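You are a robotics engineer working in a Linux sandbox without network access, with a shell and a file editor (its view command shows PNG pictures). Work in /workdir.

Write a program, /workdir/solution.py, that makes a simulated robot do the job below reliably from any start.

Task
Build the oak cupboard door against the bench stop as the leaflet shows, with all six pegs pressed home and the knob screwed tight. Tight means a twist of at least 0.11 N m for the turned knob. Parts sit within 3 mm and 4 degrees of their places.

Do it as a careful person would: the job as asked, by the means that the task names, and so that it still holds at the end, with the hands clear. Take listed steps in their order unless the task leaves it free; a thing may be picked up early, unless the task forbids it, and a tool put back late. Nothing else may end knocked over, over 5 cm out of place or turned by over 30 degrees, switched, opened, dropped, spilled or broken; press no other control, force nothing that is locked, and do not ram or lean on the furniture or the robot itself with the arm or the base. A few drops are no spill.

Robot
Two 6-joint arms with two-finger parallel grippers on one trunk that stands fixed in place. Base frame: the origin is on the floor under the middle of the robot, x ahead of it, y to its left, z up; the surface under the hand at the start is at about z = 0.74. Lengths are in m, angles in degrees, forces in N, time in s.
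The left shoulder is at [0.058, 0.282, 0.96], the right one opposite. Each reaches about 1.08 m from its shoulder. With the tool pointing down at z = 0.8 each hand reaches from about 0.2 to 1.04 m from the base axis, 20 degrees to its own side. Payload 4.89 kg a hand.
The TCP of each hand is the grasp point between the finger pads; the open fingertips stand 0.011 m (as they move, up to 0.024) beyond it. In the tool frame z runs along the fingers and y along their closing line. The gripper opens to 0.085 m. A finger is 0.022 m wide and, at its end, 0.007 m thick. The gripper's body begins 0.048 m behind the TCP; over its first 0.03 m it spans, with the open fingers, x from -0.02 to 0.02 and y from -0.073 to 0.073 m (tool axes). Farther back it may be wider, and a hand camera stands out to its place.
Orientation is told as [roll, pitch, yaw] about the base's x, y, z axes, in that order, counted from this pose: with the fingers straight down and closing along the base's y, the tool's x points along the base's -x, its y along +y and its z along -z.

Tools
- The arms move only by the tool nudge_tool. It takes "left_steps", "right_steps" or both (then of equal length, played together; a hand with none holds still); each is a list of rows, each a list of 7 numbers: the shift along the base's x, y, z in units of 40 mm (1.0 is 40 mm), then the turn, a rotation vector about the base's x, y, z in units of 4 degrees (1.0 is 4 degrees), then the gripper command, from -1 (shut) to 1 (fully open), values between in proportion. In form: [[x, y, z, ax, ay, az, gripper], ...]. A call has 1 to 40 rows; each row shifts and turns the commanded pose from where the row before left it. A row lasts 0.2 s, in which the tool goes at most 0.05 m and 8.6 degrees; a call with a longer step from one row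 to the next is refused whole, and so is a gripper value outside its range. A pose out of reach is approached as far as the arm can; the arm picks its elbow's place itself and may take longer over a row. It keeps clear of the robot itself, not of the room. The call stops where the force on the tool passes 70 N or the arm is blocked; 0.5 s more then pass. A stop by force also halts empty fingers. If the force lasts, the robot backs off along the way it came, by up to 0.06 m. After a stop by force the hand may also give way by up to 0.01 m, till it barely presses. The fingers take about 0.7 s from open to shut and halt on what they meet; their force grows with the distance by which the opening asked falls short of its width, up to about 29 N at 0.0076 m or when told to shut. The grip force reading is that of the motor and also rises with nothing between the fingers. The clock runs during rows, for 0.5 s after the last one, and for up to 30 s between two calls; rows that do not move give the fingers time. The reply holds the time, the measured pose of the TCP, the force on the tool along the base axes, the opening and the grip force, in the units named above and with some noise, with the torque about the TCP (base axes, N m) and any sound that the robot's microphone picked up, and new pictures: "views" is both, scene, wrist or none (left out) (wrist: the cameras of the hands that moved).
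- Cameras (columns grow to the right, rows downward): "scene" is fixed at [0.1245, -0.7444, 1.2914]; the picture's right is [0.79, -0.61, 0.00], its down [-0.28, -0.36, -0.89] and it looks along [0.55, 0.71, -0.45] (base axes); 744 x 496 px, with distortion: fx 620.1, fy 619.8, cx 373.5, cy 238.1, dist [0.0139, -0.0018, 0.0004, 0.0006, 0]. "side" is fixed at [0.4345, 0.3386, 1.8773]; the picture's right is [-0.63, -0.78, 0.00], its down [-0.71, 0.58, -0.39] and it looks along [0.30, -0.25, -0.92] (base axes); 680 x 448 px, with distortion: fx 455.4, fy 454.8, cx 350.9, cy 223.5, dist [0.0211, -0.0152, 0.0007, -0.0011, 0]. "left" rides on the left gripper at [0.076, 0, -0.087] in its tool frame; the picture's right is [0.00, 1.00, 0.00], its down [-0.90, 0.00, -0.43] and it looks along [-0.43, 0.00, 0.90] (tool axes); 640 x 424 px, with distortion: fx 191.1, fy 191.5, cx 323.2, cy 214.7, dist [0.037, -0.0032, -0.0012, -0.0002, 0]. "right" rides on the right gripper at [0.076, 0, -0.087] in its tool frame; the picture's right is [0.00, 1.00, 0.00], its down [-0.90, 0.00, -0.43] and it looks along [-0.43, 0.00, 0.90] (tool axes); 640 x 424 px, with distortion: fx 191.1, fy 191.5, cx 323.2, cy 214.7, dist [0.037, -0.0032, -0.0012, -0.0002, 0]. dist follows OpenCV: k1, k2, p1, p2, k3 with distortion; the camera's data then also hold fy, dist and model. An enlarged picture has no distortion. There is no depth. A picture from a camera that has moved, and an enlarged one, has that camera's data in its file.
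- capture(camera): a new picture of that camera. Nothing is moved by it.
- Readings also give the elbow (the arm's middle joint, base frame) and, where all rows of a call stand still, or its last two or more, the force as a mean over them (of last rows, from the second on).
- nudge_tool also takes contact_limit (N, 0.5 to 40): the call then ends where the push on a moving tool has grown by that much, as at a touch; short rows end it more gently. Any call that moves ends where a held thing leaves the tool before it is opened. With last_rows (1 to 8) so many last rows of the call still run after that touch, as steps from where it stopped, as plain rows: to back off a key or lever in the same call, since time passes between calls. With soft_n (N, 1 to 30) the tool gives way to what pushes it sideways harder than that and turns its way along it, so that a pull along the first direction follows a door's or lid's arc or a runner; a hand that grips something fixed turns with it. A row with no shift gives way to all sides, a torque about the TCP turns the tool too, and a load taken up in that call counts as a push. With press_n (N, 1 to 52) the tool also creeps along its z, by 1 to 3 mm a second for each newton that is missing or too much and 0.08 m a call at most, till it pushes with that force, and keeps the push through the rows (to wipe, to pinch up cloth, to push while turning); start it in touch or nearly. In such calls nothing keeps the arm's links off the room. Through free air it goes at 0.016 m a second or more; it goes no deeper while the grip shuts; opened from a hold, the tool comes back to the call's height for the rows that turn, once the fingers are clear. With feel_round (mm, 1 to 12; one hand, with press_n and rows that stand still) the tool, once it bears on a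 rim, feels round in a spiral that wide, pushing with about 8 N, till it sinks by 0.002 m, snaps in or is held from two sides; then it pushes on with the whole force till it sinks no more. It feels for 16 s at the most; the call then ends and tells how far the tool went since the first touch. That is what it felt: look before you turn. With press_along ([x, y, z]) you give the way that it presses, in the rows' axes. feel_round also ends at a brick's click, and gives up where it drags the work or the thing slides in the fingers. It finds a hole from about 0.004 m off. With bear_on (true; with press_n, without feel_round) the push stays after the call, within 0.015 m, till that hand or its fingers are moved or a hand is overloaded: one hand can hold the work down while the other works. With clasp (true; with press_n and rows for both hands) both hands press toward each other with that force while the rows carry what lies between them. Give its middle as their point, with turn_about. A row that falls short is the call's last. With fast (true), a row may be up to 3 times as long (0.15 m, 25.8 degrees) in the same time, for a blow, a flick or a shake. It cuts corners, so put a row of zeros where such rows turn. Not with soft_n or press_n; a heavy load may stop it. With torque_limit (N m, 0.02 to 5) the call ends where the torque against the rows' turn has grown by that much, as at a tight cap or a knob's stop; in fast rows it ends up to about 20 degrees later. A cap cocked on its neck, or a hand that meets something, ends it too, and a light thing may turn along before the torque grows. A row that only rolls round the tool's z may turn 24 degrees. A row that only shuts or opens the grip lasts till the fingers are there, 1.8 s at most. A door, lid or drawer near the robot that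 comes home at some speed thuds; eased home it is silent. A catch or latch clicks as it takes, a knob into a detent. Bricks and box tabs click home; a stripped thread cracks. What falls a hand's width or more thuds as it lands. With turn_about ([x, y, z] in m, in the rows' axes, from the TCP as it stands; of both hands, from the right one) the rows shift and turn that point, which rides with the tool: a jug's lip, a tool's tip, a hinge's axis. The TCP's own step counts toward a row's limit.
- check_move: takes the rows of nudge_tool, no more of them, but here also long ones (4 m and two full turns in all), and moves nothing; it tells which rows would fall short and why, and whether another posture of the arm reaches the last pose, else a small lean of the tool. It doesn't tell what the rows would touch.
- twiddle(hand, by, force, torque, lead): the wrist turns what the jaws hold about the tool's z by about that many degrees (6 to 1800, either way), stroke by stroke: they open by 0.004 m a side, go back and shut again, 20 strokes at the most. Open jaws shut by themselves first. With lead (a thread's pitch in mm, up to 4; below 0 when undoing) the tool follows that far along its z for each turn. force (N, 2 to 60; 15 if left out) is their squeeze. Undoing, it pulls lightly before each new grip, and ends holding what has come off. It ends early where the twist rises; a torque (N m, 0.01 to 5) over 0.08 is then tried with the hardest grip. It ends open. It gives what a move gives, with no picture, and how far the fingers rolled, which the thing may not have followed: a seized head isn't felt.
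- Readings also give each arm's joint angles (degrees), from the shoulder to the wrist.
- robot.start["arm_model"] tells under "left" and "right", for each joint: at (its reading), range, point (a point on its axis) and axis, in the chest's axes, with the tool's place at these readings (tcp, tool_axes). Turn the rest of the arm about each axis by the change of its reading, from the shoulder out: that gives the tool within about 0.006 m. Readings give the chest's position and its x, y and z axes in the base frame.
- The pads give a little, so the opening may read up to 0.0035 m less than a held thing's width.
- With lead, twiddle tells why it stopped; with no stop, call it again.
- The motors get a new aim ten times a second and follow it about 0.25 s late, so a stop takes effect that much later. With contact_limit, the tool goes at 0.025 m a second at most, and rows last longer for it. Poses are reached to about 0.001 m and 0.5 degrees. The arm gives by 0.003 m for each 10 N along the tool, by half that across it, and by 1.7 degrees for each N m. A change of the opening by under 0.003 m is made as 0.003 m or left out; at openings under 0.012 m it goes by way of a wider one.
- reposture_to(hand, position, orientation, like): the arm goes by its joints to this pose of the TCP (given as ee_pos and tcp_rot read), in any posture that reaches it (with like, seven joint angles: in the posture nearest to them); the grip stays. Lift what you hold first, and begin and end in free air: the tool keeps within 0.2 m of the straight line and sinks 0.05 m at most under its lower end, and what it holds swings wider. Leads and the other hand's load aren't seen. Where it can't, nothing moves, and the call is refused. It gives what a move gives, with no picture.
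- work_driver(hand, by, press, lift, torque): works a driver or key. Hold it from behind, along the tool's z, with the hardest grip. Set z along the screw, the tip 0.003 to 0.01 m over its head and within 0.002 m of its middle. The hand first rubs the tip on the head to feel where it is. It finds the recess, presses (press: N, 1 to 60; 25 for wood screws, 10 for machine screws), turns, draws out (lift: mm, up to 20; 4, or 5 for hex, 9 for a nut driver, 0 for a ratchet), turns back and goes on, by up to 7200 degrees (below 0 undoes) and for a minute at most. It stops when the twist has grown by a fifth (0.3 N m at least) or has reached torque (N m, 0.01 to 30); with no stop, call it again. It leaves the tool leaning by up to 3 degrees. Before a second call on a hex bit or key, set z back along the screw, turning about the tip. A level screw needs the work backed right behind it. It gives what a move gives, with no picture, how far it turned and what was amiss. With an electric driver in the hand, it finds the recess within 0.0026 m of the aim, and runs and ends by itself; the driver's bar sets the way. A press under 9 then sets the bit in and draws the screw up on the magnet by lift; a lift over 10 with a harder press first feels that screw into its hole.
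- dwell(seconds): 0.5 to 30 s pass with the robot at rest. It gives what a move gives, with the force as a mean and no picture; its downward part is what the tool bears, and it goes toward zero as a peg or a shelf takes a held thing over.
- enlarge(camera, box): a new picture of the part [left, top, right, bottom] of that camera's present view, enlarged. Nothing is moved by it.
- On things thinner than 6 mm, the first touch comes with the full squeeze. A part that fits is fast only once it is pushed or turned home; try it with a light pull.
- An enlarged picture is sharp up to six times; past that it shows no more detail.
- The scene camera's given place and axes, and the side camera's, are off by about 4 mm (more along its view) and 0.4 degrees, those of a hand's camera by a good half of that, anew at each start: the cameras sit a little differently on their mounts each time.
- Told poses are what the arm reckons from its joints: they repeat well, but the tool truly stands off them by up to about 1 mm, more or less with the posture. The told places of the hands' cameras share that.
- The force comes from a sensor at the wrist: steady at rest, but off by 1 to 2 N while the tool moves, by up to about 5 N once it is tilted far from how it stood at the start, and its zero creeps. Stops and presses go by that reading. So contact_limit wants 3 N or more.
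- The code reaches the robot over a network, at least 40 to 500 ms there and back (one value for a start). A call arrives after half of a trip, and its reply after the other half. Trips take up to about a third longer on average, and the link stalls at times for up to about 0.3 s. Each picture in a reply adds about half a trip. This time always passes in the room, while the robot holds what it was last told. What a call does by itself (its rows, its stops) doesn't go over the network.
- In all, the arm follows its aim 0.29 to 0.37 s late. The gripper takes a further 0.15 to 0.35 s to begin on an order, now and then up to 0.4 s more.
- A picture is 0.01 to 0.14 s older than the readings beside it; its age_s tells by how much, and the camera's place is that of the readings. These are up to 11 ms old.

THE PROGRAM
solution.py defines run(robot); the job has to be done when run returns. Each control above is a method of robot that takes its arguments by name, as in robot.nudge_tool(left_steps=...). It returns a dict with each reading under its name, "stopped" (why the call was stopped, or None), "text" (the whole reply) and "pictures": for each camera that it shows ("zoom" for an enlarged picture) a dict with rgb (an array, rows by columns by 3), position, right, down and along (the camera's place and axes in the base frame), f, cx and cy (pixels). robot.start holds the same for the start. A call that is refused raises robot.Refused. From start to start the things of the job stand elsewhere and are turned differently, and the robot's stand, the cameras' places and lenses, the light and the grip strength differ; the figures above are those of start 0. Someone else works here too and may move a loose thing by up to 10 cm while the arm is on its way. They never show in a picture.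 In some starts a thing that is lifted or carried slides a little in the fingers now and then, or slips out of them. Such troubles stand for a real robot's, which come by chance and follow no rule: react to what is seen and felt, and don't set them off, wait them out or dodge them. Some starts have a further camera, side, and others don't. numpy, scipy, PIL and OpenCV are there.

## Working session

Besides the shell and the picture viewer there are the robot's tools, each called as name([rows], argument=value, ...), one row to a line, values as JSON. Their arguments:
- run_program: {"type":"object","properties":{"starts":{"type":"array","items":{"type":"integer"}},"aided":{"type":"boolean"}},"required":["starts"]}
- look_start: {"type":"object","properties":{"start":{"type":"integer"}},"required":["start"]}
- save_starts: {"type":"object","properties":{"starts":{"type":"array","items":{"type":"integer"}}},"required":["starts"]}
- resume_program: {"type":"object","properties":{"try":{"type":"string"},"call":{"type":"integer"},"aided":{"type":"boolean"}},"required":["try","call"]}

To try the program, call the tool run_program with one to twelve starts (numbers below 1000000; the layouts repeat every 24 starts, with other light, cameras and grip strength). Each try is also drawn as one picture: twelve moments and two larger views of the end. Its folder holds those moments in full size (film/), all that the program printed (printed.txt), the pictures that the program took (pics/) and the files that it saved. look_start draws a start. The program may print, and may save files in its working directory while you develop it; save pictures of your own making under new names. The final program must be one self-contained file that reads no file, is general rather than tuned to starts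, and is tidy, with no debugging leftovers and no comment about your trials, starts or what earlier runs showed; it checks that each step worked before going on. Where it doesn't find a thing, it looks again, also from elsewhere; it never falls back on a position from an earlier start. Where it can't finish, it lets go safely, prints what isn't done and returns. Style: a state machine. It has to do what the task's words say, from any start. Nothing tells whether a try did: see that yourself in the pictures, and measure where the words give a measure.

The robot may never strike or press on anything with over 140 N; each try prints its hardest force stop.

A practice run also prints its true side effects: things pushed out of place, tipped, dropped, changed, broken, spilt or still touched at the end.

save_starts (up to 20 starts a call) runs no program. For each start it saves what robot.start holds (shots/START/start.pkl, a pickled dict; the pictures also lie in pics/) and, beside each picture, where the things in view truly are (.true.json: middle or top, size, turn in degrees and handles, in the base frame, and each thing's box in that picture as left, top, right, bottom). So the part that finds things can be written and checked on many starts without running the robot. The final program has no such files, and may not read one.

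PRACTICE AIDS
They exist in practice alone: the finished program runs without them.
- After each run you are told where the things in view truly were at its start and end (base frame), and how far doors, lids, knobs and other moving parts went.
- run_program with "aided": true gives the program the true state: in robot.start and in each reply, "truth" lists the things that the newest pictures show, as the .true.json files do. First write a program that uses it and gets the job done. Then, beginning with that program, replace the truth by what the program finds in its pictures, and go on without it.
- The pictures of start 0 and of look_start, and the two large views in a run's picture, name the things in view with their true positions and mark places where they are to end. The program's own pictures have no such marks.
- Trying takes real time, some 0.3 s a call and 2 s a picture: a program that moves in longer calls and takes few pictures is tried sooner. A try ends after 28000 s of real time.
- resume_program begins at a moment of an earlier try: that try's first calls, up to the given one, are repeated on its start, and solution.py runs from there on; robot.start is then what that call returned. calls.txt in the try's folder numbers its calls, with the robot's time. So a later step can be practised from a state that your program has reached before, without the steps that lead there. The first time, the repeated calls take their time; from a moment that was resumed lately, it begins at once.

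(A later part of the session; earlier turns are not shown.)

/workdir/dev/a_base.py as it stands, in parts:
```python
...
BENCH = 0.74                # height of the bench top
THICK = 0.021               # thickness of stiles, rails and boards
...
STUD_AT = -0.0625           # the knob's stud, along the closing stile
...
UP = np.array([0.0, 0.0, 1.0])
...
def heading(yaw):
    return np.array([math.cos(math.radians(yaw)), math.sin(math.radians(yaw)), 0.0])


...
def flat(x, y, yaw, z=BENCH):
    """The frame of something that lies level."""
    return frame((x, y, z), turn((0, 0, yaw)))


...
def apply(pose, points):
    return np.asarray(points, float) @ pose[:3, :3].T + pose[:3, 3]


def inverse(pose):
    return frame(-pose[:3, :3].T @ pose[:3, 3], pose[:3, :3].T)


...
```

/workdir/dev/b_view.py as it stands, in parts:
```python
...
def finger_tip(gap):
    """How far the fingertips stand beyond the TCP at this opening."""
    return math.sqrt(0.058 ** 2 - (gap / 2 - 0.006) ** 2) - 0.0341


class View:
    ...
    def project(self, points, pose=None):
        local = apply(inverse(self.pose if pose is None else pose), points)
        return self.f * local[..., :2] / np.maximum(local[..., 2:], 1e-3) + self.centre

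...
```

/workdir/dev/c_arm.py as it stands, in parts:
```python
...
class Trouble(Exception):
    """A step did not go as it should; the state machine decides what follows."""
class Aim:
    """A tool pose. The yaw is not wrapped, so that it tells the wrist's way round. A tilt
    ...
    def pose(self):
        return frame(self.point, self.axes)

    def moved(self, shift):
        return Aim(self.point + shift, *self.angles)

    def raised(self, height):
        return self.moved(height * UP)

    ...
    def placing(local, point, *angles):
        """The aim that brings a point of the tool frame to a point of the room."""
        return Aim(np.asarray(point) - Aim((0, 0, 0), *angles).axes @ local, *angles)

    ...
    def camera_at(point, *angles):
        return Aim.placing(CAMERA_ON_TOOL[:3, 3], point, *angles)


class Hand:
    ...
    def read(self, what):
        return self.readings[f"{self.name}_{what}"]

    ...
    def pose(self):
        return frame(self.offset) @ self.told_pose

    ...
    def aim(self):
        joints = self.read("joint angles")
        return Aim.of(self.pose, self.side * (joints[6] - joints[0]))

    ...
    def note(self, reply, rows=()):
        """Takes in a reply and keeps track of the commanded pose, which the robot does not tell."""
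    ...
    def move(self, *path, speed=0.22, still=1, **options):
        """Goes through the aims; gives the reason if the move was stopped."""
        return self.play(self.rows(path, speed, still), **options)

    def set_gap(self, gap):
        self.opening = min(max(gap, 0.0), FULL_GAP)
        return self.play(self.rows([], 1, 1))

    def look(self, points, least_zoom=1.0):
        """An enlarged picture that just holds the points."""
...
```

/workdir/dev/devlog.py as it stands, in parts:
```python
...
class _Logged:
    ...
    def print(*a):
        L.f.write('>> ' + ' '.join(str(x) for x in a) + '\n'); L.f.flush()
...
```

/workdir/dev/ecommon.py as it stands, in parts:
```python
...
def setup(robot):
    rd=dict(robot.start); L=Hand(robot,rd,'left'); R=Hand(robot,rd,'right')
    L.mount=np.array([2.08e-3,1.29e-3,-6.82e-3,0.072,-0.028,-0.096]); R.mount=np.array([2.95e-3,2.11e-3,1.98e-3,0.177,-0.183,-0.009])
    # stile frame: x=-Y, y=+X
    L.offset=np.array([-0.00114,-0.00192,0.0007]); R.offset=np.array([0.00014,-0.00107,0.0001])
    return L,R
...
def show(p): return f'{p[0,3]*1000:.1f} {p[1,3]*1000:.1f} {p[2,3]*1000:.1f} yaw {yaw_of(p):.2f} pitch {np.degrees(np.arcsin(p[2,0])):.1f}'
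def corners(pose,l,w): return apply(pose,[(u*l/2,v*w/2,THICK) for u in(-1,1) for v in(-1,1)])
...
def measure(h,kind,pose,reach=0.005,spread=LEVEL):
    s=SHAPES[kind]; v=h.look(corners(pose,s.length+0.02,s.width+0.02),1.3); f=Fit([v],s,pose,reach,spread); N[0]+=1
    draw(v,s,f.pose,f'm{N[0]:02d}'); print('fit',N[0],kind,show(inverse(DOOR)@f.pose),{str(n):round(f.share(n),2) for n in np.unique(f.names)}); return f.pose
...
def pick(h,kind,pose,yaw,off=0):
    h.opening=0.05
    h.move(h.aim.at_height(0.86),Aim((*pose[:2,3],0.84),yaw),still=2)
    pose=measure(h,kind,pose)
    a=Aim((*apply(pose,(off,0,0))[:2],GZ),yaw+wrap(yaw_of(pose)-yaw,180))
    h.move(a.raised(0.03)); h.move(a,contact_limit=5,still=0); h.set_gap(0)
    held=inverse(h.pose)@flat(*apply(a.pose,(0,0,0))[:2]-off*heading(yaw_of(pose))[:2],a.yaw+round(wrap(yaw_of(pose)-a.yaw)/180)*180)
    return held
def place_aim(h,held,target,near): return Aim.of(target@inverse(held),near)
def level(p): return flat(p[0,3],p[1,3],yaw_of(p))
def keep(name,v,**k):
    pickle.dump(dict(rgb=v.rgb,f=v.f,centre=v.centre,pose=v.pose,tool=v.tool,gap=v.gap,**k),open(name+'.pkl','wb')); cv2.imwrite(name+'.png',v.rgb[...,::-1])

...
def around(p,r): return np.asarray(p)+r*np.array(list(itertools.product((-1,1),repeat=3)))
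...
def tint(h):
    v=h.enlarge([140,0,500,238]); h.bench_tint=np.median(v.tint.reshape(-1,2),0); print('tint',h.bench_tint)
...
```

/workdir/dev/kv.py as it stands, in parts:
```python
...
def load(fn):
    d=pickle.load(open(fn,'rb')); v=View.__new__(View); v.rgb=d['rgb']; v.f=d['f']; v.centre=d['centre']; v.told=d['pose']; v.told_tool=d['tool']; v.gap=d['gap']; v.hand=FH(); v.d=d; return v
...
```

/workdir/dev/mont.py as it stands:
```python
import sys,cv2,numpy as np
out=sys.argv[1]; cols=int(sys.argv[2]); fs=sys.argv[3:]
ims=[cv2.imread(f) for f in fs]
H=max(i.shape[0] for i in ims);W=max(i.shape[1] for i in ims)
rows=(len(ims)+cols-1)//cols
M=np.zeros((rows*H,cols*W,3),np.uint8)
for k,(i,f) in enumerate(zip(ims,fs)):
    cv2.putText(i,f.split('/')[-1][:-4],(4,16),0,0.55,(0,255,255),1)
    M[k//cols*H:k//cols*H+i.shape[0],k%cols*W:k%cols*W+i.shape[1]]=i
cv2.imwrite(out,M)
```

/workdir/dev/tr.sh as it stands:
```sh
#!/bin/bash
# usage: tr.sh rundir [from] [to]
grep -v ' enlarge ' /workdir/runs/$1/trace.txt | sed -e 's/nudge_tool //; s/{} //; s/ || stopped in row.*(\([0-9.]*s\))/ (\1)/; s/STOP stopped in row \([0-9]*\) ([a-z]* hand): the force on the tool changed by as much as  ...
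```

View /tmp/m.png

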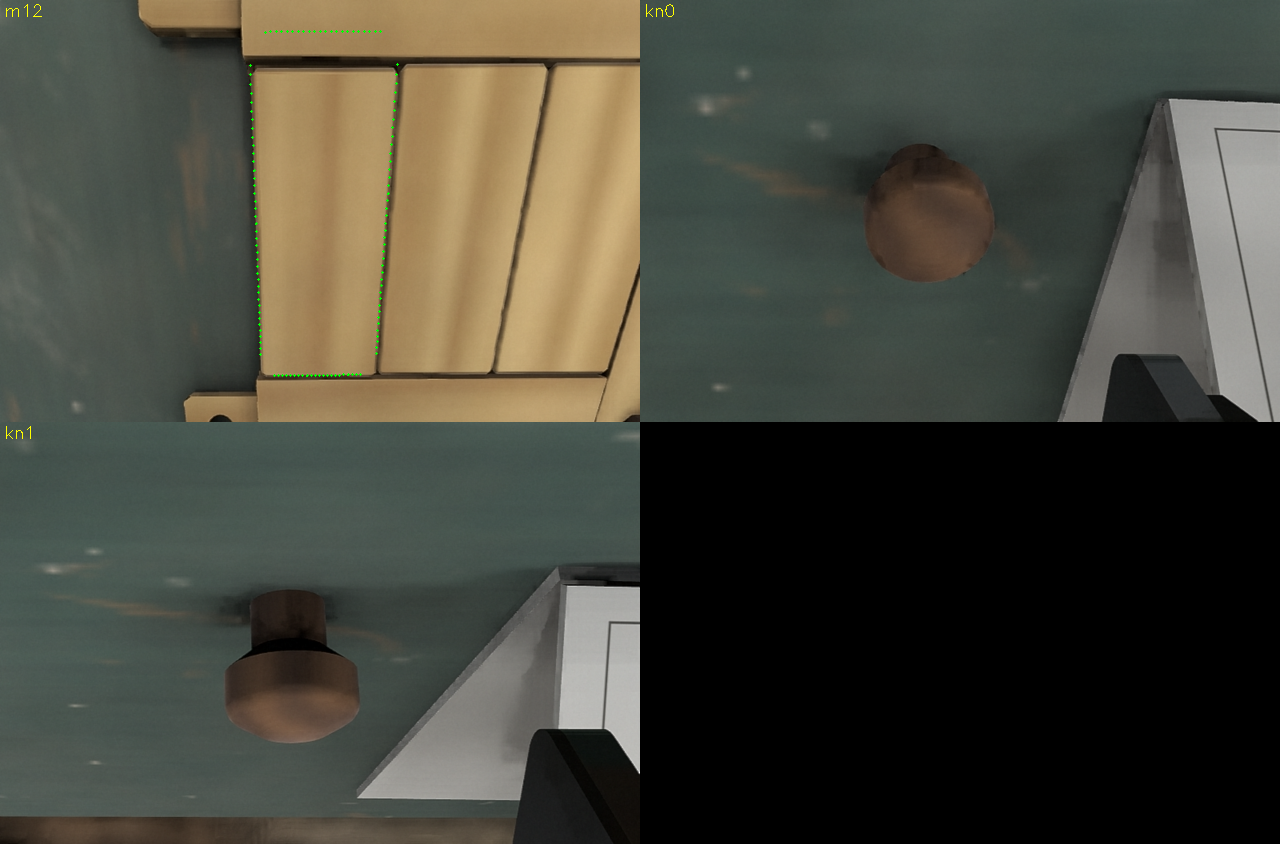

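```bash
cd /workdir/runs/017_start0; cat > /tmp/a.py <<'E'
exec(open('/workdir/dev/kv.py').read())
from scipy.optimize import minimize
vs=[load('kn0.pkl'),load('kn1.pkl')]
for v in vs: v.hand.bench_tint=np.median(v.tint.reshape(-1,2)[::7],0)
prof=np.array([(0,7.5),(12,7.5),(16,13),(23,13),(26.5,9),(28,4)],float)
def sil(v,x):
    m=np.zeros((v.rgb.shape[0]*2,v.rgb.shape[1]*2),'u1'); pr=x[2:].reshape(-1,2).copy(); pr[0,0]=0
    A=np.array([heading(a) for a in range(0,360,10)])
    rings=[v.project(np.array([x[0]/1000,x[1]/1000,BENCH+z/1000])+A*r/1000) for z,r in pr]
    for a,b in zip(rings,rings[1:]): cv2.fillConvexPoly(m,cv2.convexHull(((np.vstack([a,b])*2+.5)*16).astype('i4')),255,cv2.LINE_AA,4)
    return cv2.resize(m,None,fx=.5,fy=.5,interpolation=cv2.INTER_AREA)/255.
M=[]
for v in vs:
    w=((v.walnut>55)|(v.red<22)); n,l=cv2.connectedComponents(w.astype('u1')); p=v.project(np.array([0.974,-0.1205,0.76])).astype(int); M.append(ndimage.binary_fill_holes(l==l[p[1],p[0]]).astype(float))
x=np.r_[974,-120.5,prof.ravel()]
r=minimize(lambda x:sum(((sil(v,x)-m)**2).sum() for v,m in zip(vs,M)),x,method='Powell',options=dict(maxiter=4,xtol=1e-2))
print(r.fun,np.round(r.x,1))
cv2.imwrite('/tmp/m.png',np.hstack([np.dstack([sil(v,r.x)*255,m*255,v.red*2]) for v,m in zip(vs,M)]))
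E
python3 /tmp/a.py
cd /workdir/dev; cat > e12.py <<'E'
def run(robot):
    global DOOR
    L,R=setup(robot); h=R
    DOOR=DOOR@flat(0.0007,0.0008,0,0)
    h.move(Aim.camera_at((0.544,0.09,1.0),0),still=2)
    ps=[measure(h,'stile',flat(0.543,0.10,y)) for y in (91,-89)]
    keep('cs',h.look(corners(ps[0],0.3,0.06)),part=ps[0])
    h.move(Aim.camera_at((0.46,0.04,0.84),0,25),still=2); keep('stud',h.look(around((0.544,0.04,0.765),0.02)),part=ps[0])
    h.move(Aim.camera_at((0.46,0.165,0.84),0,25),still=2); keep('stud2',h.look(around((0.544,0.165,0.765),0.02)),part=ps[0])
E
cat a_base.py b_view.py c_arm.py ecommon.py e12.py devlog.py > ../solution.py
```

```text
635.08184544406 [ 974.1 -120.2    0.     7.3    9.9    7.4   16.7   13.8   24.2   13.4
   27.8    8.6   29.2    5.1][ WARN:0@0.683] global loadsave.cpp:1063 imwrite_ Unsupported depth image for selected encoder is fallbacked to CV_8U.
```

resume_program(try="017_start0", call=293)

```text
start 0: the program ran to its end; ended at 632 s after 8 calls; force stops 0; side effects: none; picture: runs/018_start0/film.png
truly, at the start (base frame, m): closing stile middle [0.544, 0.102, 0.755], turned 91.0 degrees; end rail middle [0.676, 0.403, 0.75], turned -6.0 degrees; middle rail middle [0.686, 0.007, 0.75], turned -59.0 degrees; end rail middle [0.897, 0.421, 0.75], turned 10.0 degrees; tongued board middle [0.57, -0.21, 0.75], turned 174.0 degrees; tongued board middle [0.566, -0.334, 0.75], turned -141.0 degrees; tongued board middle [0.658, -0.135, 0.75], turned 87.0 degrees; tongued board middle [0.685, -0.285, 0.75], turned -110.0 degrees; tongued board middle [0.73, -0.157, 0.75], turned -87.0 degrees; tongued board middle [0.883, -0.37, 0.75], turned -29.0 degrees; joint peg middle [0.745, 0.424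, 0.747], turned 65.0 degrees; joint peg middle [0.853, 0.239, 0.747], turned -71.0 degrees; joint peg middle [0.779, 0.295, 0.762], turned -90.0 degrees; joint peg middle [0.821, 0.385, 0.762], turned -90.0 degrees; joint peg middle [0.821, 0.34, 0.762], turned -90.0 degrees; joint peg middle [0.915, 0.289, 0.747], turned 35.0 degrees
truly, at the end (base frame, m): closing stile middle [0.544, 0.102, 0.755], turned 91.0 degrees; end rail middle [0.75, 0.176, 0.75], turned -90.0 degrees; middle rail middle [0.75, 0.05, 0.75], turned -89.0 degrees; end rail middle [0.75, -0.074, 0.75], turned 90.0 degrees; tongued board middle [0.596, -0.107, 0.75], turned 148.0 degrees; tongued board middle [0.566, -0.334, 0.75], turned -141.0 degrees; tongued board middle [0.791, 0.113, 0.75], turned 90.0 degrees; tongued board middle [0.685, -0.285, 0.75], turned -110.0 degrees; tongued board middle [0.751, 0.113, 0.75], turned -90.0 degrees; tongued board middle [0.883, -0.37, 0.75], turned -29.0 degrees; joint peg middle [0.826, 0.176, 0.76], turned 180.0 degrees; joint peg middle [0.853, 0.239, 0.747], turned -71.0 degrees; joint peg middle [0.78, 0.296, 0.762], turned -89.0 degrees; joint peg middle [0.821, 0.386, 0.762], turned -90.0 degrees; joint peg middle [0.826, 0.051, 0.76], turned -90.0 degrees; joint peg middle [0.826, -0.074, 0.76], turned 160.0 degrees
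```

```bash
cd /workdir/runs/018_start0; grep '>>' trace.txt; python3 /workdir/dev/mont.py /tmp/m.png 2 m01.png m02.png stud.png stud2.png
```

```text
>> fit 1 stile -266.5 50.7 0.0 yaw 90.62 pitch 0.0 {'back': 0.96, 'front': 1.0, 'hole': 0.96, 'left': 0.98, 'right': 0.98}
>> fit 2 stile -266.5 50.8 0.0 yaw -89.38 pitch 0.0 {'back': 1.0, 'front': 1.0, 'hole': 0.0, 'left': 0.95, 'right': 1.0}
```

View /tmp/m.png

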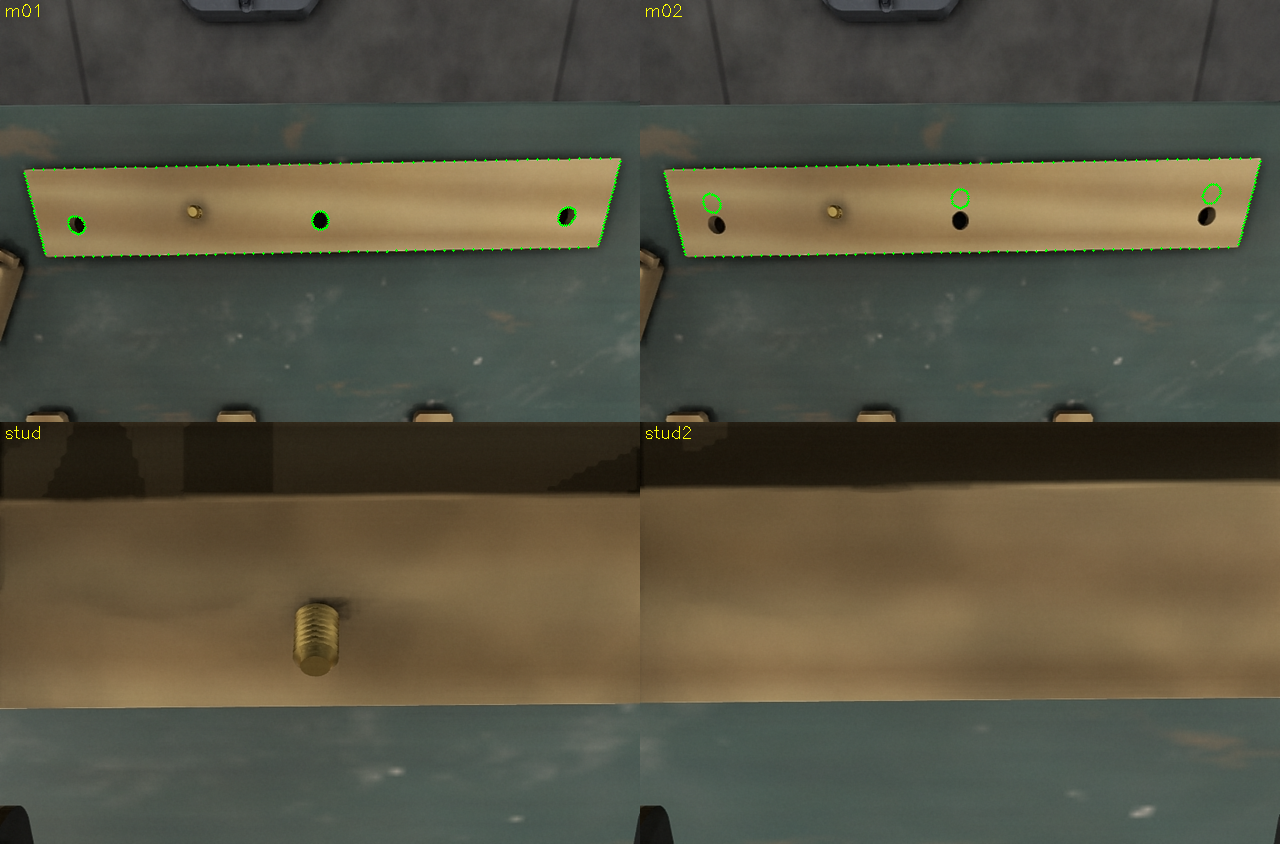

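```bash
cd /workdir/dev
cat > e12.py <<'E'
def run(robot):
    global DOOR
    L,R=setup(robot); h=R
    DOOR=DOOR@flat(0.0007,0.0008,0,0)
    L.move(Aim((0.75,0,0.86)),Aim((0.5,0.55,0.95)))
    held=pick(h,'stile',flat(0.5432,0.1005,90.6),90.6)
    t=DOOR@flat(-0.190,0,90,0); a=place_aim(h,held,t,90)
    if h.move(h.aim.raised(0.02),a.raised(0.02),a.raised(0.008)): raise Trouble('lost')
    h.move(a.raised(-0.003),contact_limit=5,still=0); h.move(still=2); h.set_gap(0.05); h.move(a.raised(0.04)); h.opening=0.085
    h.move(Aim.camera_at(apply(DOOR,(-0.19,0,0.24)),0),still=2); p=measure(h,'stile',t)
    b=Aim((*apply(DOOR,(-0.226,0,0))[:2],BENCH+0.004+finger_tip(0.085)),0)
    h.move(b.raised(0.03)); h.move(b,contact_limit=5); h.move(b.moved((0.062,0,0)),contact_limit=15); print(show(inverse(DOOR)@h.pose))
    h.move(h.aim.moved((-0.003,0,0.04)),Aim.camera_at(apply(DOOR,(-0.14,0,0.24)),0),still=2); p=measure(h,'stile',DOOR@flat(-0.141,0,90,0))
    stud=apply(p,(STUD_AT,0,THICK))
    h.opening=0.042
    k=np.array([0.9741,-0.1202,BENCH+0.020]); loc=(0,0,finger_tip(0.026)-0.008)
    a=Aim.placing(loc,k,0,20)
    h.move(a.moved((-0.05,0,0.06)),a.raised(0.04),still=2); keep('kn2',h.look(around(k,0.025))); h.move(a,contact_limit=4); h.set_gap(0); h.move(a.raised(0.03),still=2); keep('kn3',h.look(around(k+0.03*UP,0.025)))
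    s=np.array([0.80,-0.25,k[2]]); b=Aim.placing(loc,s,0,20)
    if h.move(b.raised(0.03),b.raised(0.006)): raise Trouble('lost')
    h.move(b.raised(-0.003),contact_limit=3,still=0); h.set_gap(0.042); h.move(b.raised(0.04))
    a=Aim.placing(loc,s,0,0); h.move(a.raised(0.04),still=2); keep('kn4',h.look(around(s,0.025)));  h.move(a,contact_limit=4); h.set_gap(0)
    b=Aim.placing(loc,stud+0.020*UP,0,0)
    if h.move(a.raised(0.045),b.raised(0.024),b.raised(0.014),still=2): raise Trouble('lost')
    keep('kn5',h.look(around(stud+0.02*UP,0.025)))
    h.move(b,contact_limit=4,still=0); print('over',h.aim.point-b.point); h.move(still=2); keep('kn6',h.look(around(stud+0.02*UP,0.025)))
    for k in range(3):
        r=robot.twiddle(hand=h.name,by=1800,force=15,torque=0.18,lead=1.0); h.note(r); print('over',h.aim.point-b.point,h.aim.yaw)
        keep(f'kn7{k}',h.look(around(stud+0.02*UP,0.025)))
        if 'tight' in r['text'] or 'twist' in r['text']: break
    h.opening=0.042; h.move(h.aim.raised(0.05))
E
cat a_base.py b_view.py c_arm.py ecommon.py e12.py devlog.py > ../solution.py
```

```text
(no output)
```

resume_program(try="015_start0", call=212)

```text
start 0: the program ran to its end; ended at 553 s after 44 calls; force stops 0; side effects: none; picture: runs/019_start0/film.png
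truly, at the start (base frame, m): closing stile middle [0.544, 0.102, 0.755], turned 91.0 degrees; end rail middle [0.676, 0.403, 0.75], turned -6.0 degrees; middle rail middle [0.686, 0.007, 0.75], turned -59.0 degrees; end rail middle [0.897, 0.421, 0.75], turned 10.0 degrees; tongued board middle [0.57, -0.21, 0.75], turned 174.0 degrees; tongued board middle [0.566, -0.334, 0.75], turned -141.0 degrees; tongued board middle [0.658, -0.135, 0.75], turned 87.0 degrees; tongued board middle [0.685, -0.285, 0.75], turned -110.0 degrees; tongued board middle [0.73, -0.157, 0.75], turned -87.0 degrees; tongued board middle [0.883, -0.37, 0.75], turned -29.0 degrees; joint peg middle [0.745, 0.424, 0.747], turned 65.0 degrees; joint peg middle [0.853, 0.239, 0.747], turned -71.0 degrees; joint peg middle [0.779, 0.295, 0.762], turned -90.0 degrees; joint peg middle [0.821, 0.385, 0.762], turned -90.0 degrees; joint peg middle [0.821, 0.34, 0.762], turned -90.0 degrees; joint peg middle [0.915, 0.289, 0.747], turned 35.0 degrees
truly, at the end (base frame, m): closing stile middle [0.641, 0.052, 0.755], turned 90.0 degrees; end rail middle [0.75, 0.176, 0.75], turned -90.0 degrees; middle rail middle [0.75, 0.05, 0.75], turned -90.0 degrees; end rail middle [0.75, -0.074, 0.75], turned 90.0 degrees; tongued board middle [0.57, -0.21, 0.75], turned 174.0 degrees; tongued board middle [0.566, -0.334, 0.75], turned -141.0 degrees; tongued board middle [0.791, 0.113, 0.75], turned 90.0 degrees; tongued board middle [0.685, -0.285, 0.75], turned -110.0 degrees; tongued board middle [0.751, 0.113, 0.75], turned -90.0 degrees; tongued board middle [0.883, -0.37, 0.75], turned -29.0 degrees; joint peg middle [0.826, 0.176, 0.76], turned 180.0 degrees; joint peg middle [0.853,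 0.239, 0.747], turned -71.0 degrees; joint peg middle [0.78, 0.296, 0.762], turned -89.0 degrees; joint peg middle [0.821, 0.386, 0.762], turned -90.0 degrees; joint peg middle [0.826, 0.051, 0.76], turned -90.0 degrees; joint peg middle [0.826, -0.074, 0.76], turned 160.0 degrees
```

```bash
cd /workdir/dev; W=420 ./tr.sh 019_start0 ; cd ../runs/019_start0; python3 /workdir/dev/mont.py /tmp/m.png 3 m0[23].png kn[2-6].png kn7*.png
```

```text
#1 L n20 d[-324.7,625.3,122.3] g-1.00 -> [0.5004,0.5519,0.9482] [-0.1,0.0,0.0] F[-0.4,0.2,0.0] gap 0.0 gf 23.3 t=448.2
#2 R n20 d[-6.8,550.9,-110.0] g0.18 -> [0.5427,0.1022,0.8403] [-0.3,0.0,90.4] F[-0.1,0.2,0.0] gap 0.0503 gf 0.1 t=453.3
>> fit 1 stile -266.5 50.5 0.0 yaw 90.58 pitch 0.0 {'hole': 0.88,'left': 0.9,'right': 1.0}
#4 R n3 d[0.2,-0.4,-45.0] g0.18 -> [0.5437,0.1019,0.7952] [-0.3,0.0,90.4] F[0.8,0.3,0.5] gap 0.05 gf 0.0 t=455.8
#5 {cl5} R n1 d[-0.2,-0.2,-30.0] g0.18 -> [0.5431,0.1012,0.7649] [0.2,-0.3,90.9] F[-0.3,0.3,-0.2] gap 0.05 gf 0.0 t=458.2
#6 R n1 d[0.0,0.0,0.0] g-1.00 -> [0.5432,0.1012,0.7652] [0.2,-0.3,90.9] F[-0.2,0.4,-0.2] gap 0.04 gf 28.5 t=460.6
#7 R n7 d[76.5,-50.6,8.1] g-1.00 -> [0.6197,0.0508,0.7731] [0.2,0.1,90.4] F[-0.4,0.1,-1.0] gap 0.04 gf 28.7 t=463.0
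#8 {cl5} R n1 d[-0.0,-0.0,-11.0] g-1.00 -> [0.6197,0.0511,0.7654] [0.2,0.0,90.4] F[-0.2,0.4,1.1] gap 0.04 gf 29.0 t=464.9 TOUCH
#9 R n2 d[0.0,0.0,0.0] g-1.00 -> [0.6197,0.0511,0.7654] [0.2,0.0,90.4] F[-0.4,0.4,0.1] gap 0.04 gf 28.9 t=466.4
#10 R n1 d[0.0,0.0,0.0] g0.18 -> [0.6197,0.0511,0.7654] [0.2,0.0,90.4] F[-0.1,0.5,0.2] gap 0.0503 gf 0.0 t=468.1
#11 R n2 d[-0.0,-0.4,39.8] g0.18 -> [0.6193,0.0504,0.8051] [0.3,-0.7,89.9] F[0.2,0.3,-0.8] gap 0.0503 gf 0.0 t=469.6
#12 R n16 d[76.0,0.3,87.7] g1.00 -> [0.6953,0.0502,0.8921] [0.3,-0.1,0.1] F[-0.2,0.7,-0.2] gap 0.0851 gf 0.0 t=473.9
>> fit 2 stile -190.9 0.7 0.0 yaw 90.19 pitch 0.0 {'back': 0.92,'front': 0.88,'hole': 0.92,'left': 0.98,'right': 0.96}
#14 R n6 d[-111.9,0.2,-107.7] g1.00 -> [0.5837,0.0506,0.7845] [-0.1,0.1,0.1] F[0.6,0.5,0.3] gap 0.0851 gf 0.0 t=477.0
#15 {cl5} R n2 d[-0.0,0.1,-29.9] g1.00 -> [0.5829,0.0513,0.7549] [-0.2,0.2,0.1] F[0.1,0.2,0.2] gap 0.0851 gf 0.1 t=479.5
#16 {cl15} R n3 d[62.2,-0.2,-0.0] g1.00 -> [0.6102,0.0512,0.7539] [-0.2,0.1,-0.1] F[-1.7,0.6,-0.7] gap 0.0851 gf 0.0 t=482.1 TOUCH
>> -199.4 0.3 14.0 yaw 179.90 pitch 0.1
#17 R n8 d[135.4,-0.3,139.0] g1.00 -> [0.7448,0.0504,0.8934] [-0.1,0.0,0.0] F[-0.4,-0.1,-0.6] gap 0.0851 gf 0.0 t=484.9
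>> fit 3 stile -141.6 -1.3 0.0 yaw 89.72 pitch 0.0 {'back': 0.0,'front': 0.0,'hole': 0.36,'left': 0.02,'right': 0.02}
#19 R n11 d[223.4,-169.8,-78.6] g-0.01 -> [0.9685,-0.1192,0.8141] [0.2,-20.1,0.0] F[-0.3,1.2,-0.4] gap 0.0414 gf 0.0 t=489.0
#21 {cl4} R n2 d[0.1,0.0,-39.9] g-0.01 -> [0.9689,-0.1197,0.7746] [0.2,-20.1,0.0] F[-0.1,0.4,0.1] gap 0.0414 gf 0.1 t=492.7
#22 R n1 d[0.0,0.0,0.0] g-1.00 -> [0.9689,-0.1197,0.7748] [0.2,-20.1,0.0] F[-0.1,0.5,0.3] gap 0.0278 gf 28.8 t=494.4
#23 R n3 d[-0.1,0.3,29.8] g-1.00 -> [0.9687,-0.1197,0.8046] [0.2,-20.1,0.0] F[-0.7,0.9,-0.7] gap 0.0278 gf 29.1 t=496.1
#25 R n8 d[-174.1,-129.6,-24.1] g-1.00 -> [0.7949,-0.2491,0.781] [0.2,-20.1,0.0] F[-0.2,0.8,-0.4] gap 0.0278 gf 28.4 t=499.6
#26 {cl3} R n1 d[-0.1,0.1,-9.2] g-1.00 -> [0.7951,-0.249,0.7747] [0.2,-20.1,0.0] F[-0.4,0.6,0.8] gap 0.0278 gf 28.7 t=501.3 TOUCH
#27 R n1 d[0.0,0.0,0.0] g-0.01 -> [0.7951,-0.249,0.7747] [0.2,-20.1,0.0] F[-0.2,0.7,0.1] gap 0.0422 gf 0.1 t=503.3
#28 R n2 d[-0.5,0.1,39.7] g-0.01 -> [0.7942,-0.2484,0.8142] [-0.2,-19.8,0.1] F[-0.1,0.9,-0.9] gap 0.0422 gf 0.1 t=504.8
#29 R n6 d[5.4,-0.2,1.0] g-0.01 -> [0.7995,-0.2487,0.8153] [-0.3,-0.2,-0.1] F[-0.3,0.2,-0.2] gap 0.0422 gf 0.0 t=507.2
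#31 {cl4} R n2 d[0.1,-0.1,-40.0] g-0.01 -> [0.7998,-0.2488,0.7752] [0.0,0.2,-0.1] F[-0.2,0.6,0.6] gap 0.0422 gf 0.0 t=510.8
#32 R n1 d[0.0,0.0,0.0] g-1.00 -> [0.7998,-0.2488,0.7754] [0.0,0.2,-0.1] F[-0.3,1.0,0.8] gap 0.0278 gf 29.1 t=513.4
#33 R n13 d[-132.2,235.9,35.0] g-1.00 -> [0.6672,-0.0128,0.8104] [0.0,0.0,-0.1] F[-0.3,-0.1,0.2] gap 0.0278 gf 29.0 t=517.1
#35 {cl4} R n1 d[0.2,-0.1,-14.0] g-1.00 -> [0.6672,-0.0128,0.7964] [0.0,0.0,-0.1] F[-0.1,0.5,0.7] gap 0.0278 gf 28.6 t=519.6
>> over [-4.49274439e-04  1.55305100e-04  2.39633181e-05]
#36 R n2 d[0.0,0.0,0.0] g-1.00 -> [0.6672,-0.0128,0.7964] [0.0,0.0,-0.1] F[0.0,0.5,0.6] gap 0.0278 gf 29.1 t=521.1
#38 twiddle {'hand': 'right','by': 1800,'force': 15,'torque': 0.18,'lead': 1.0} -> [0.6677,-0.0137,0.7936] [-0.6,-0.2,49.9] F[-0.1,0.6,0.0] gap 0.0 gf 17.3 t=543.7 STOP the grip shut on nothing || fingers rolled: 130.0 / strokes: 2 / stopped: the grip shut on nothing
>> over [ 5.07255605e-05 -7.44694900e-04 -2.77603668e-03] 49.900000000000006
#40 twiddle {'hand': 'right','by': 1800,'force': 15,'torque': 0.18,'lead': 1.0} -> [0.6677,-0.0137,0.7936] [-0.6,-0.2,49.9] F[-0.1,0.7,0.0] gap 0.0 gf 16.5 t=547.0 STOP the jaws are shut,and hold nothing || fingers rolled: 0.0 / strokes: 0 / stopped: the jaws are shut,and hold nothing
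>> over [ 5.07255605e-05 -7.44694900e-04 -2.77603668e-03] 49.900000000000006
#42 twiddle {'hand': 'right','by': 1800,'force': 15,'torque': 0.18,'lead': 1.0} -> [0.6677,-0.0136,0.7936] [-0.6,-0.2,49.9] F[-0.2,0.6,0.0] gap 0.0 gf 16.7 t=550.4 STOP the jaws are shut,and hold nothing || fingers rolled: 0.0 / strokes: 0 / stopped: the jaws are shut,and hold nothing
>> over [ 5.07255605e-05 -6.44694900e-04 -2.77603668e-03] 49.900000000000006
#44 R n3 d[0.0,0.0,50.0] g-0.01 -> [0.6674,-0.0139,0.8437] [-0.6,-0.2,49.9] F[-0.1,0.1,-1.1] gap 0.0414 gf 0.0 t=553.0
```

View /tmp/m.png

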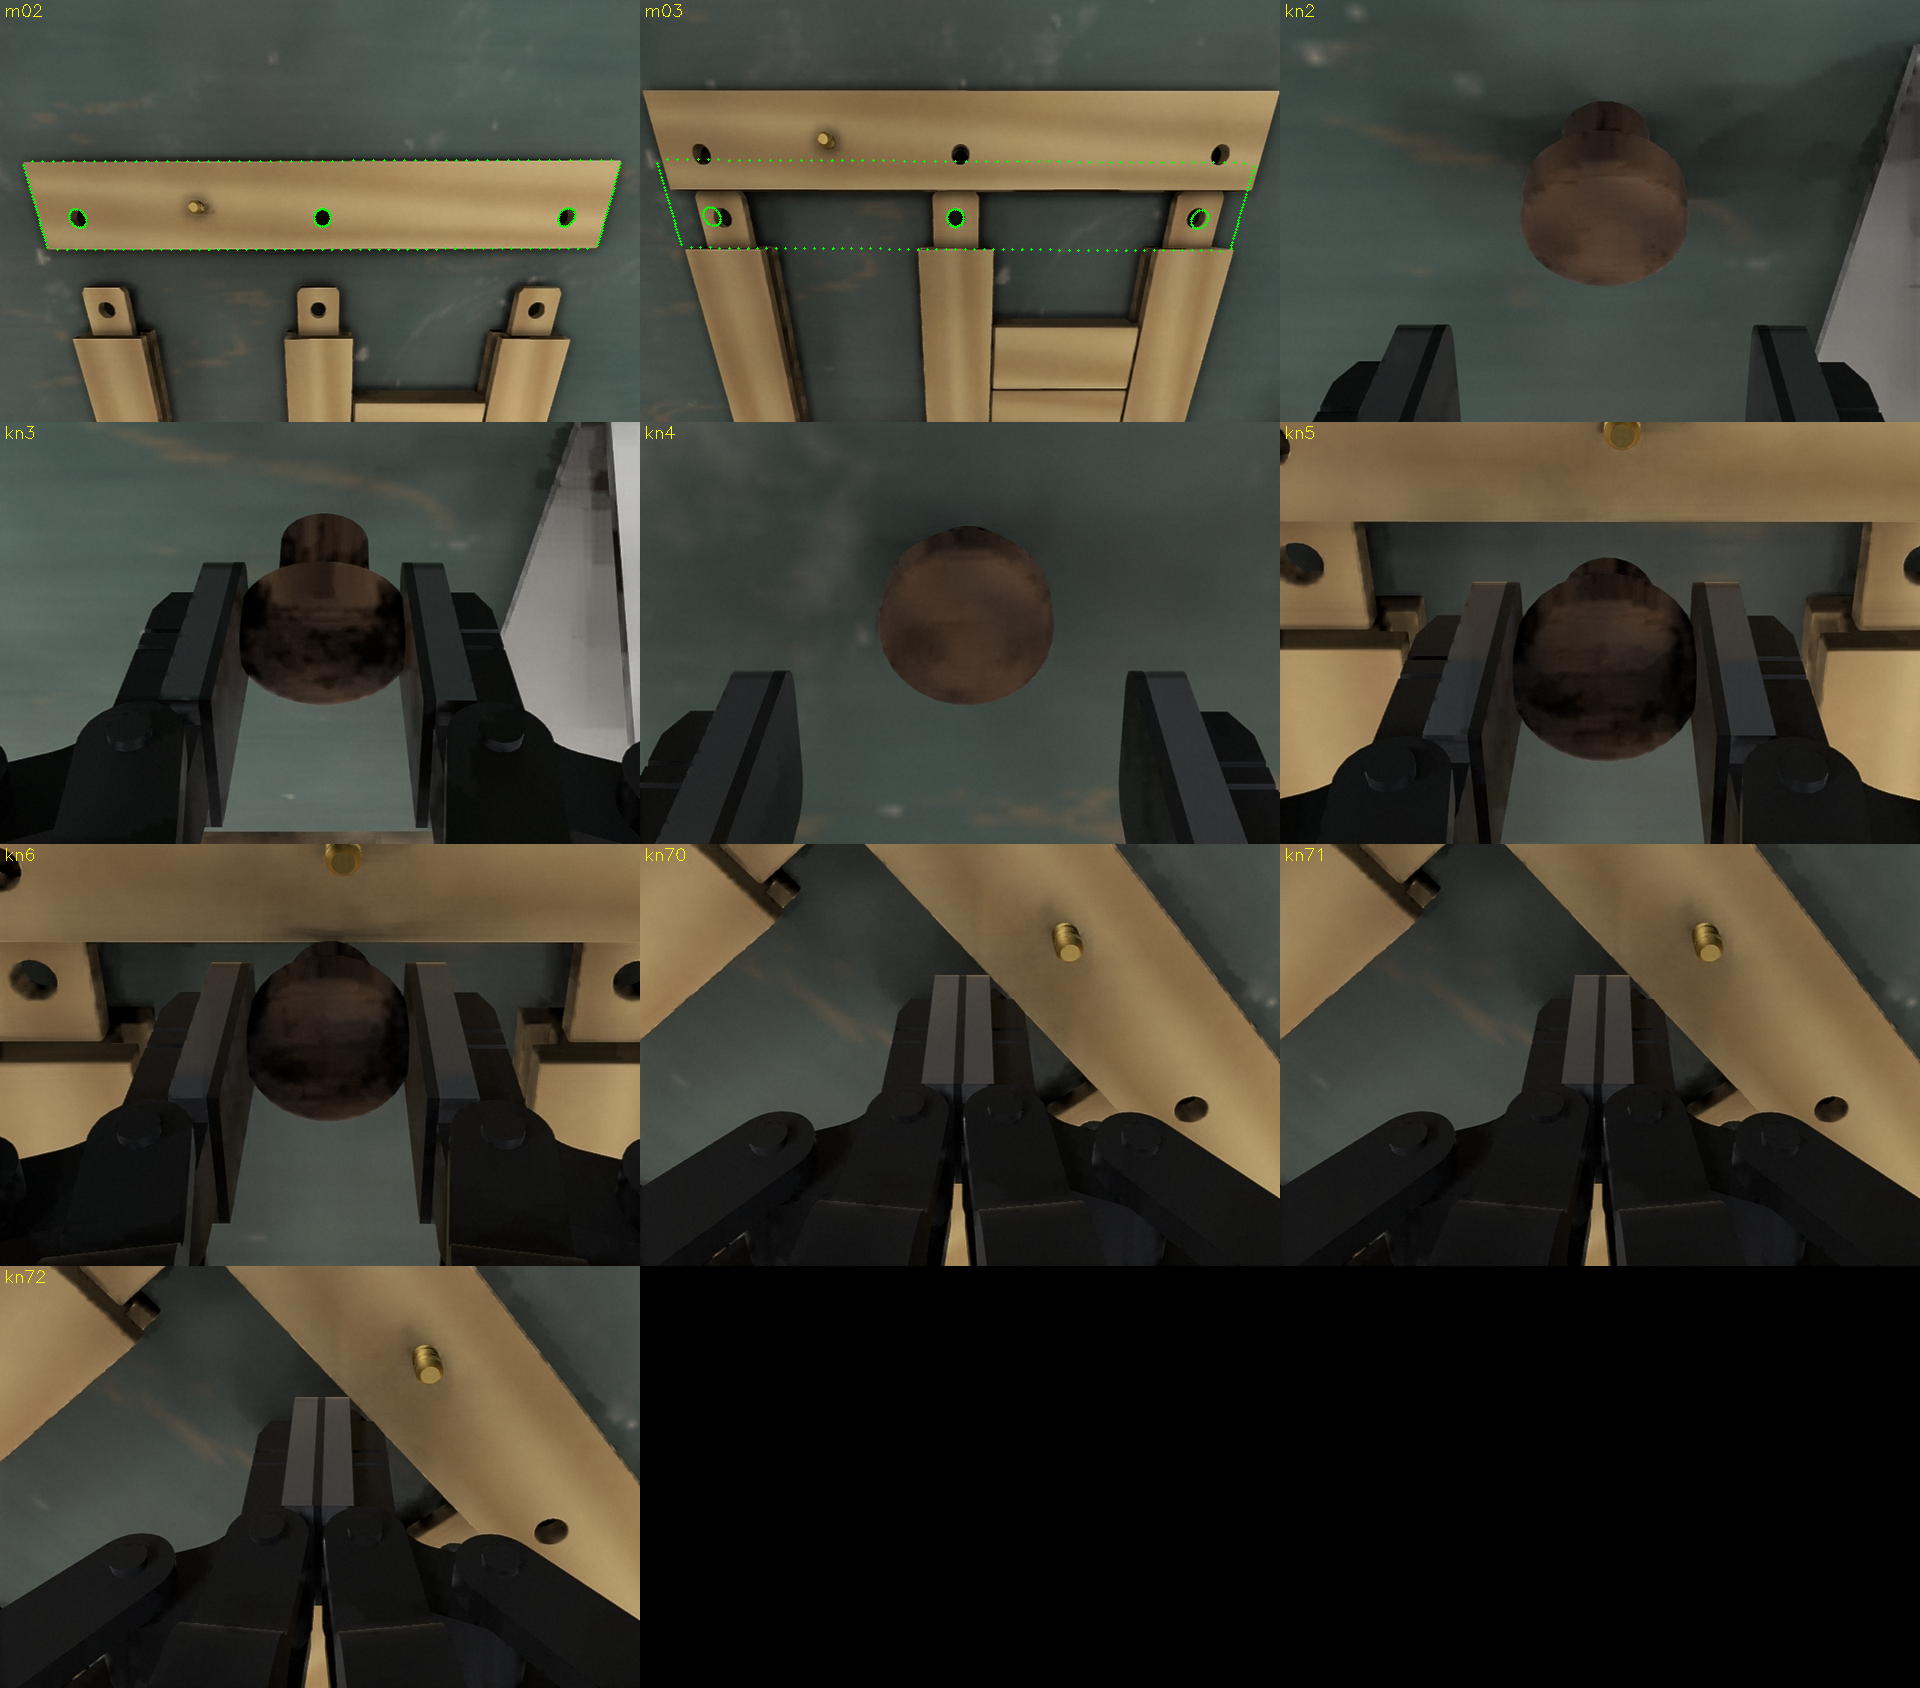

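```bash
cd /workdir/dev
cat > e12.py <<'E'
def run(robot):
    global DOOR
    L,R=setup(robot); h=R
    DOOR=DOOR@flat(0.0007,0.0008,0,0)
    L.move(Aim((0.75,0,0.86)),Aim((0.5,0.55,0.95)))
    def tenons():
        h.opening=0.085; h.move(Aim.camera_at(apply(DOOR,(-0.12,0,0.22)),0),still=2)
        for Y in (-0.125,0,0.125): measure(h,'rail',DOOR@flat(-0.0606,Y,0,0),0.003)
    tenons()
    for Y in (0,0.125):
        h.opening=0.036; a=Aim((*apply(DOOR,(-0.139,Y,0))[:2],BENCH+0.003+finger_tip(0.024)),0)
        h.move(a.raised(0.035)); h.move(a,contact_limit=5); print(show(inverse(DOOR)@h.pose)); h.set_gap(0); h.set_gap(0.036); h.move(a.raised(0.035))
    tenons()
    held=pick(h,'stile',flat(0.5432,0.1005,90.6),90.6,0.035)
    t=DOOR@flat(-0.175,0,90,0); a=place_aim(h,held,t,90)
    if h.move(h.aim.raised(0.03),a.raised(0.03),a.raised(0.008)): raise Trouble('lost')
    h.move(a.raised(-0.003),contact_limit=5,still=0); h.move(still=2)
    p=measure(h,'stile',level(h.pose@held)); held=inverse(h.pose)@p
    a=place_aim(h,held,t,90)
    for e in (-0.003,0.003,-0.002,0.002,0):
        h.move(a.moved((0,e,0)),speed=0.02,still=2)
        h.move(a.moved((0.011,e,0)),speed=0.02,still=3); print('e',e,show(inverse(DOOR)@h.pose@held),h.force,h.read('ft_torque'))
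        if e: h.move(a.moved((0,e,0)),speed=0.02,still=1)
    h.move(a.moved((0.014,0,0)),speed=0.02,still=1)
    h.set_gap(0.045); h.move(h.aim.raised(0.04)); h.opening=0.085
    b=Aim((*apply(DOOR,(-0.197,0,0))[:2],BENCH+0.004+finger_tip(0.085)),0)
    h.move(b.raised(0.05)); h.move(b,contact_limit=5); h.move(b.moved((0.035,0,0)),contact_limit=15); print(show(inverse(DOOR)@h.pose))
    h.move(h.aim.moved((-0.003,0,0.04)),Aim.camera_at(apply(DOOR,(-0.14,0,0.24)),0),still=2); p=measure(h,'stile',DOOR@flat(-0.141,0,90,0))
    if abs((inverse(DOOR)@p)[0,3]+0.141)>0.002 or h.aim.point[2]<0.8: return
    stud=apply(p,(STUD_AT,0,THICK))
    h.opening=0.042
    k=np.array([0.9741,-0.1202,BENCH+0.020]); loc=(0,0,finger_tip(0.026)-0.008)
    a=Aim.placing(loc,k,0,20)
    h.move(a.moved((-0.05,0,0.06)),a.raised(0.04),still=2); keep('kn2',h.look(around(k,0.025))); h.move(a,contact_limit=4); h.set_gap(0); h.move(a.raised(0.03),still=2); keep('kn3',h.look(around(k+0.03*UP,0.025)))
    s=np.array([0.80,-0.25,k[2]]); b=Aim.placing(loc,s,0,20)
    if h.move(b.raised(0.03),b.raised(0.006)): raise Trouble('lost')
    h.move(b.raised(-0.003),contact_limit=3,still=0); h.set_gap(0.042); h.move(b.raised(0.04))
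    a=Aim.placing(loc,s,0,0); h.move(a.raised(0.04),still=2); keep('kn4',h.look(around(s,0.025)));  h.move(a,contact_limit=4); h.set_gap(0)
    b=Aim.placing(loc,stud+0.020*UP,0,0)
    if h.move(a.raised(0.045),b.raised(0.024),b.raised(0.014),still=2): raise Trouble('lost')
    keep('kn5',h.look(around(stud+0.02*UP,0.025)))
    h.move(b,contact_limit=4,still=0); print('over',h.aim.point-b.point); h.move(still=2); keep('kn6',h.look(around(stud+0.02*UP,0.025)))
    for k in range(3):
        r=robot.twiddle(hand=h.name,by=1800,force=15,torque=0.18,lead=1.0); h.note(r); print('over',h.aim.point-b.point,h.aim.yaw)
        keep(f'kn7{k}',h.look(around(stud+0.02*UP,0.025)))
        if 'tight' in r['text'] or 'twist' in r['text']: break
    h.opening=0.042; h.move(h.aim.raised(0.05))
E
cat a_base.py b_view.py c_arm.py ecommon.py e12.py devlog.py > ../solution.py
```

```text
(no output)
```

resume_program(try="015_start0", call=212)

```text
start 0: the program ran to its end; ended at 614 s after 76 calls; force stops 0; side effects: salt knob on the floor; picture: runs/020_start0/film.png
truly, at the start (base frame, m): closing stile middle [0.544, 0.102, 0.755], turned 91.0 degrees; end rail middle [0.676, 0.403, 0.75], turned -6.0 degrees; middle rail middle [0.686, 0.007, 0.75], turned -59.0 degrees; end rail middle [0.897, 0.421, 0.75], turned 10.0 degrees; tongued board middle [0.57, -0.21, 0.75], turned 174.0 degrees; tongued board middle [0.566, -0.334, 0.75], turned -141.0 degrees; tongued board middle [0.658, -0.135, 0.75], turned 87.0 degrees; tongued board middle [0.685, -0.285, 0.75], turned -110.0 degrees; tongued board middle [0.73, -0.157, 0.75], turned -87.0 degrees; tongued board middle [0.883, -0.37, 0.75], turned -29.0 degrees; joint peg middle [0.745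, 0.424, 0.747], turned 65.0 degrees; joint peg middle [0.853, 0.239, 0.747], turned -71.0 degrees; joint peg middle [0.779, 0.295, 0.762], turned -90.0 degrees; joint peg middle [0.821, 0.385, 0.762], turned -90.0 degrees; joint peg middle [0.821, 0.34, 0.762], turned -90.0 degrees; joint peg middle [0.915, 0.289, 0.747], turned 35.0 degrees
truly, at the end (base frame, m): closing stile middle [0.669, 0.051, 0.755], turned 90.0 degrees; end rail middle [0.75, 0.176, 0.75], turned -90.0 degrees; middle rail middle [0.75, 0.05, 0.75], turned -90.0 degrees; end rail middle [0.75, -0.074, 0.75], turned 90.0 degrees; tongued board middle [0.57, -0.21, 0.75], turned 174.0 degrees; tongued board middle [0.566, -0.334, 0.75], turned -141.0 degrees; tongued board middle [0.791, 0.113, 0.75], turned 90.0 degrees; tongued board middle [0.685, -0.285, 0.75], turned -110.0 degrees; tongued board middle [0.751, 0.113, 0.75], turned -90.0 degrees; tongued board middle [0.883, -0.37, 0.75], turned -29.0 degrees; joint peg middle [0.826, 0.176, 0.76], turned 180.0 degrees; joint peg middle [0.853, 0.239, 0.747], turned -71.0 degrees; joint peg middle [0.78, 0.296, 0.762], turned -89.0 degrees; joint peg middle [0.821, 0.386, 0.762], turned -90.0 degrees; joint peg middle [0.826, 0.051, 0.76], turned -90.0 degrees; joint peg middle [0.826, -0.074, 0.76], turned 160.0 degrees
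```

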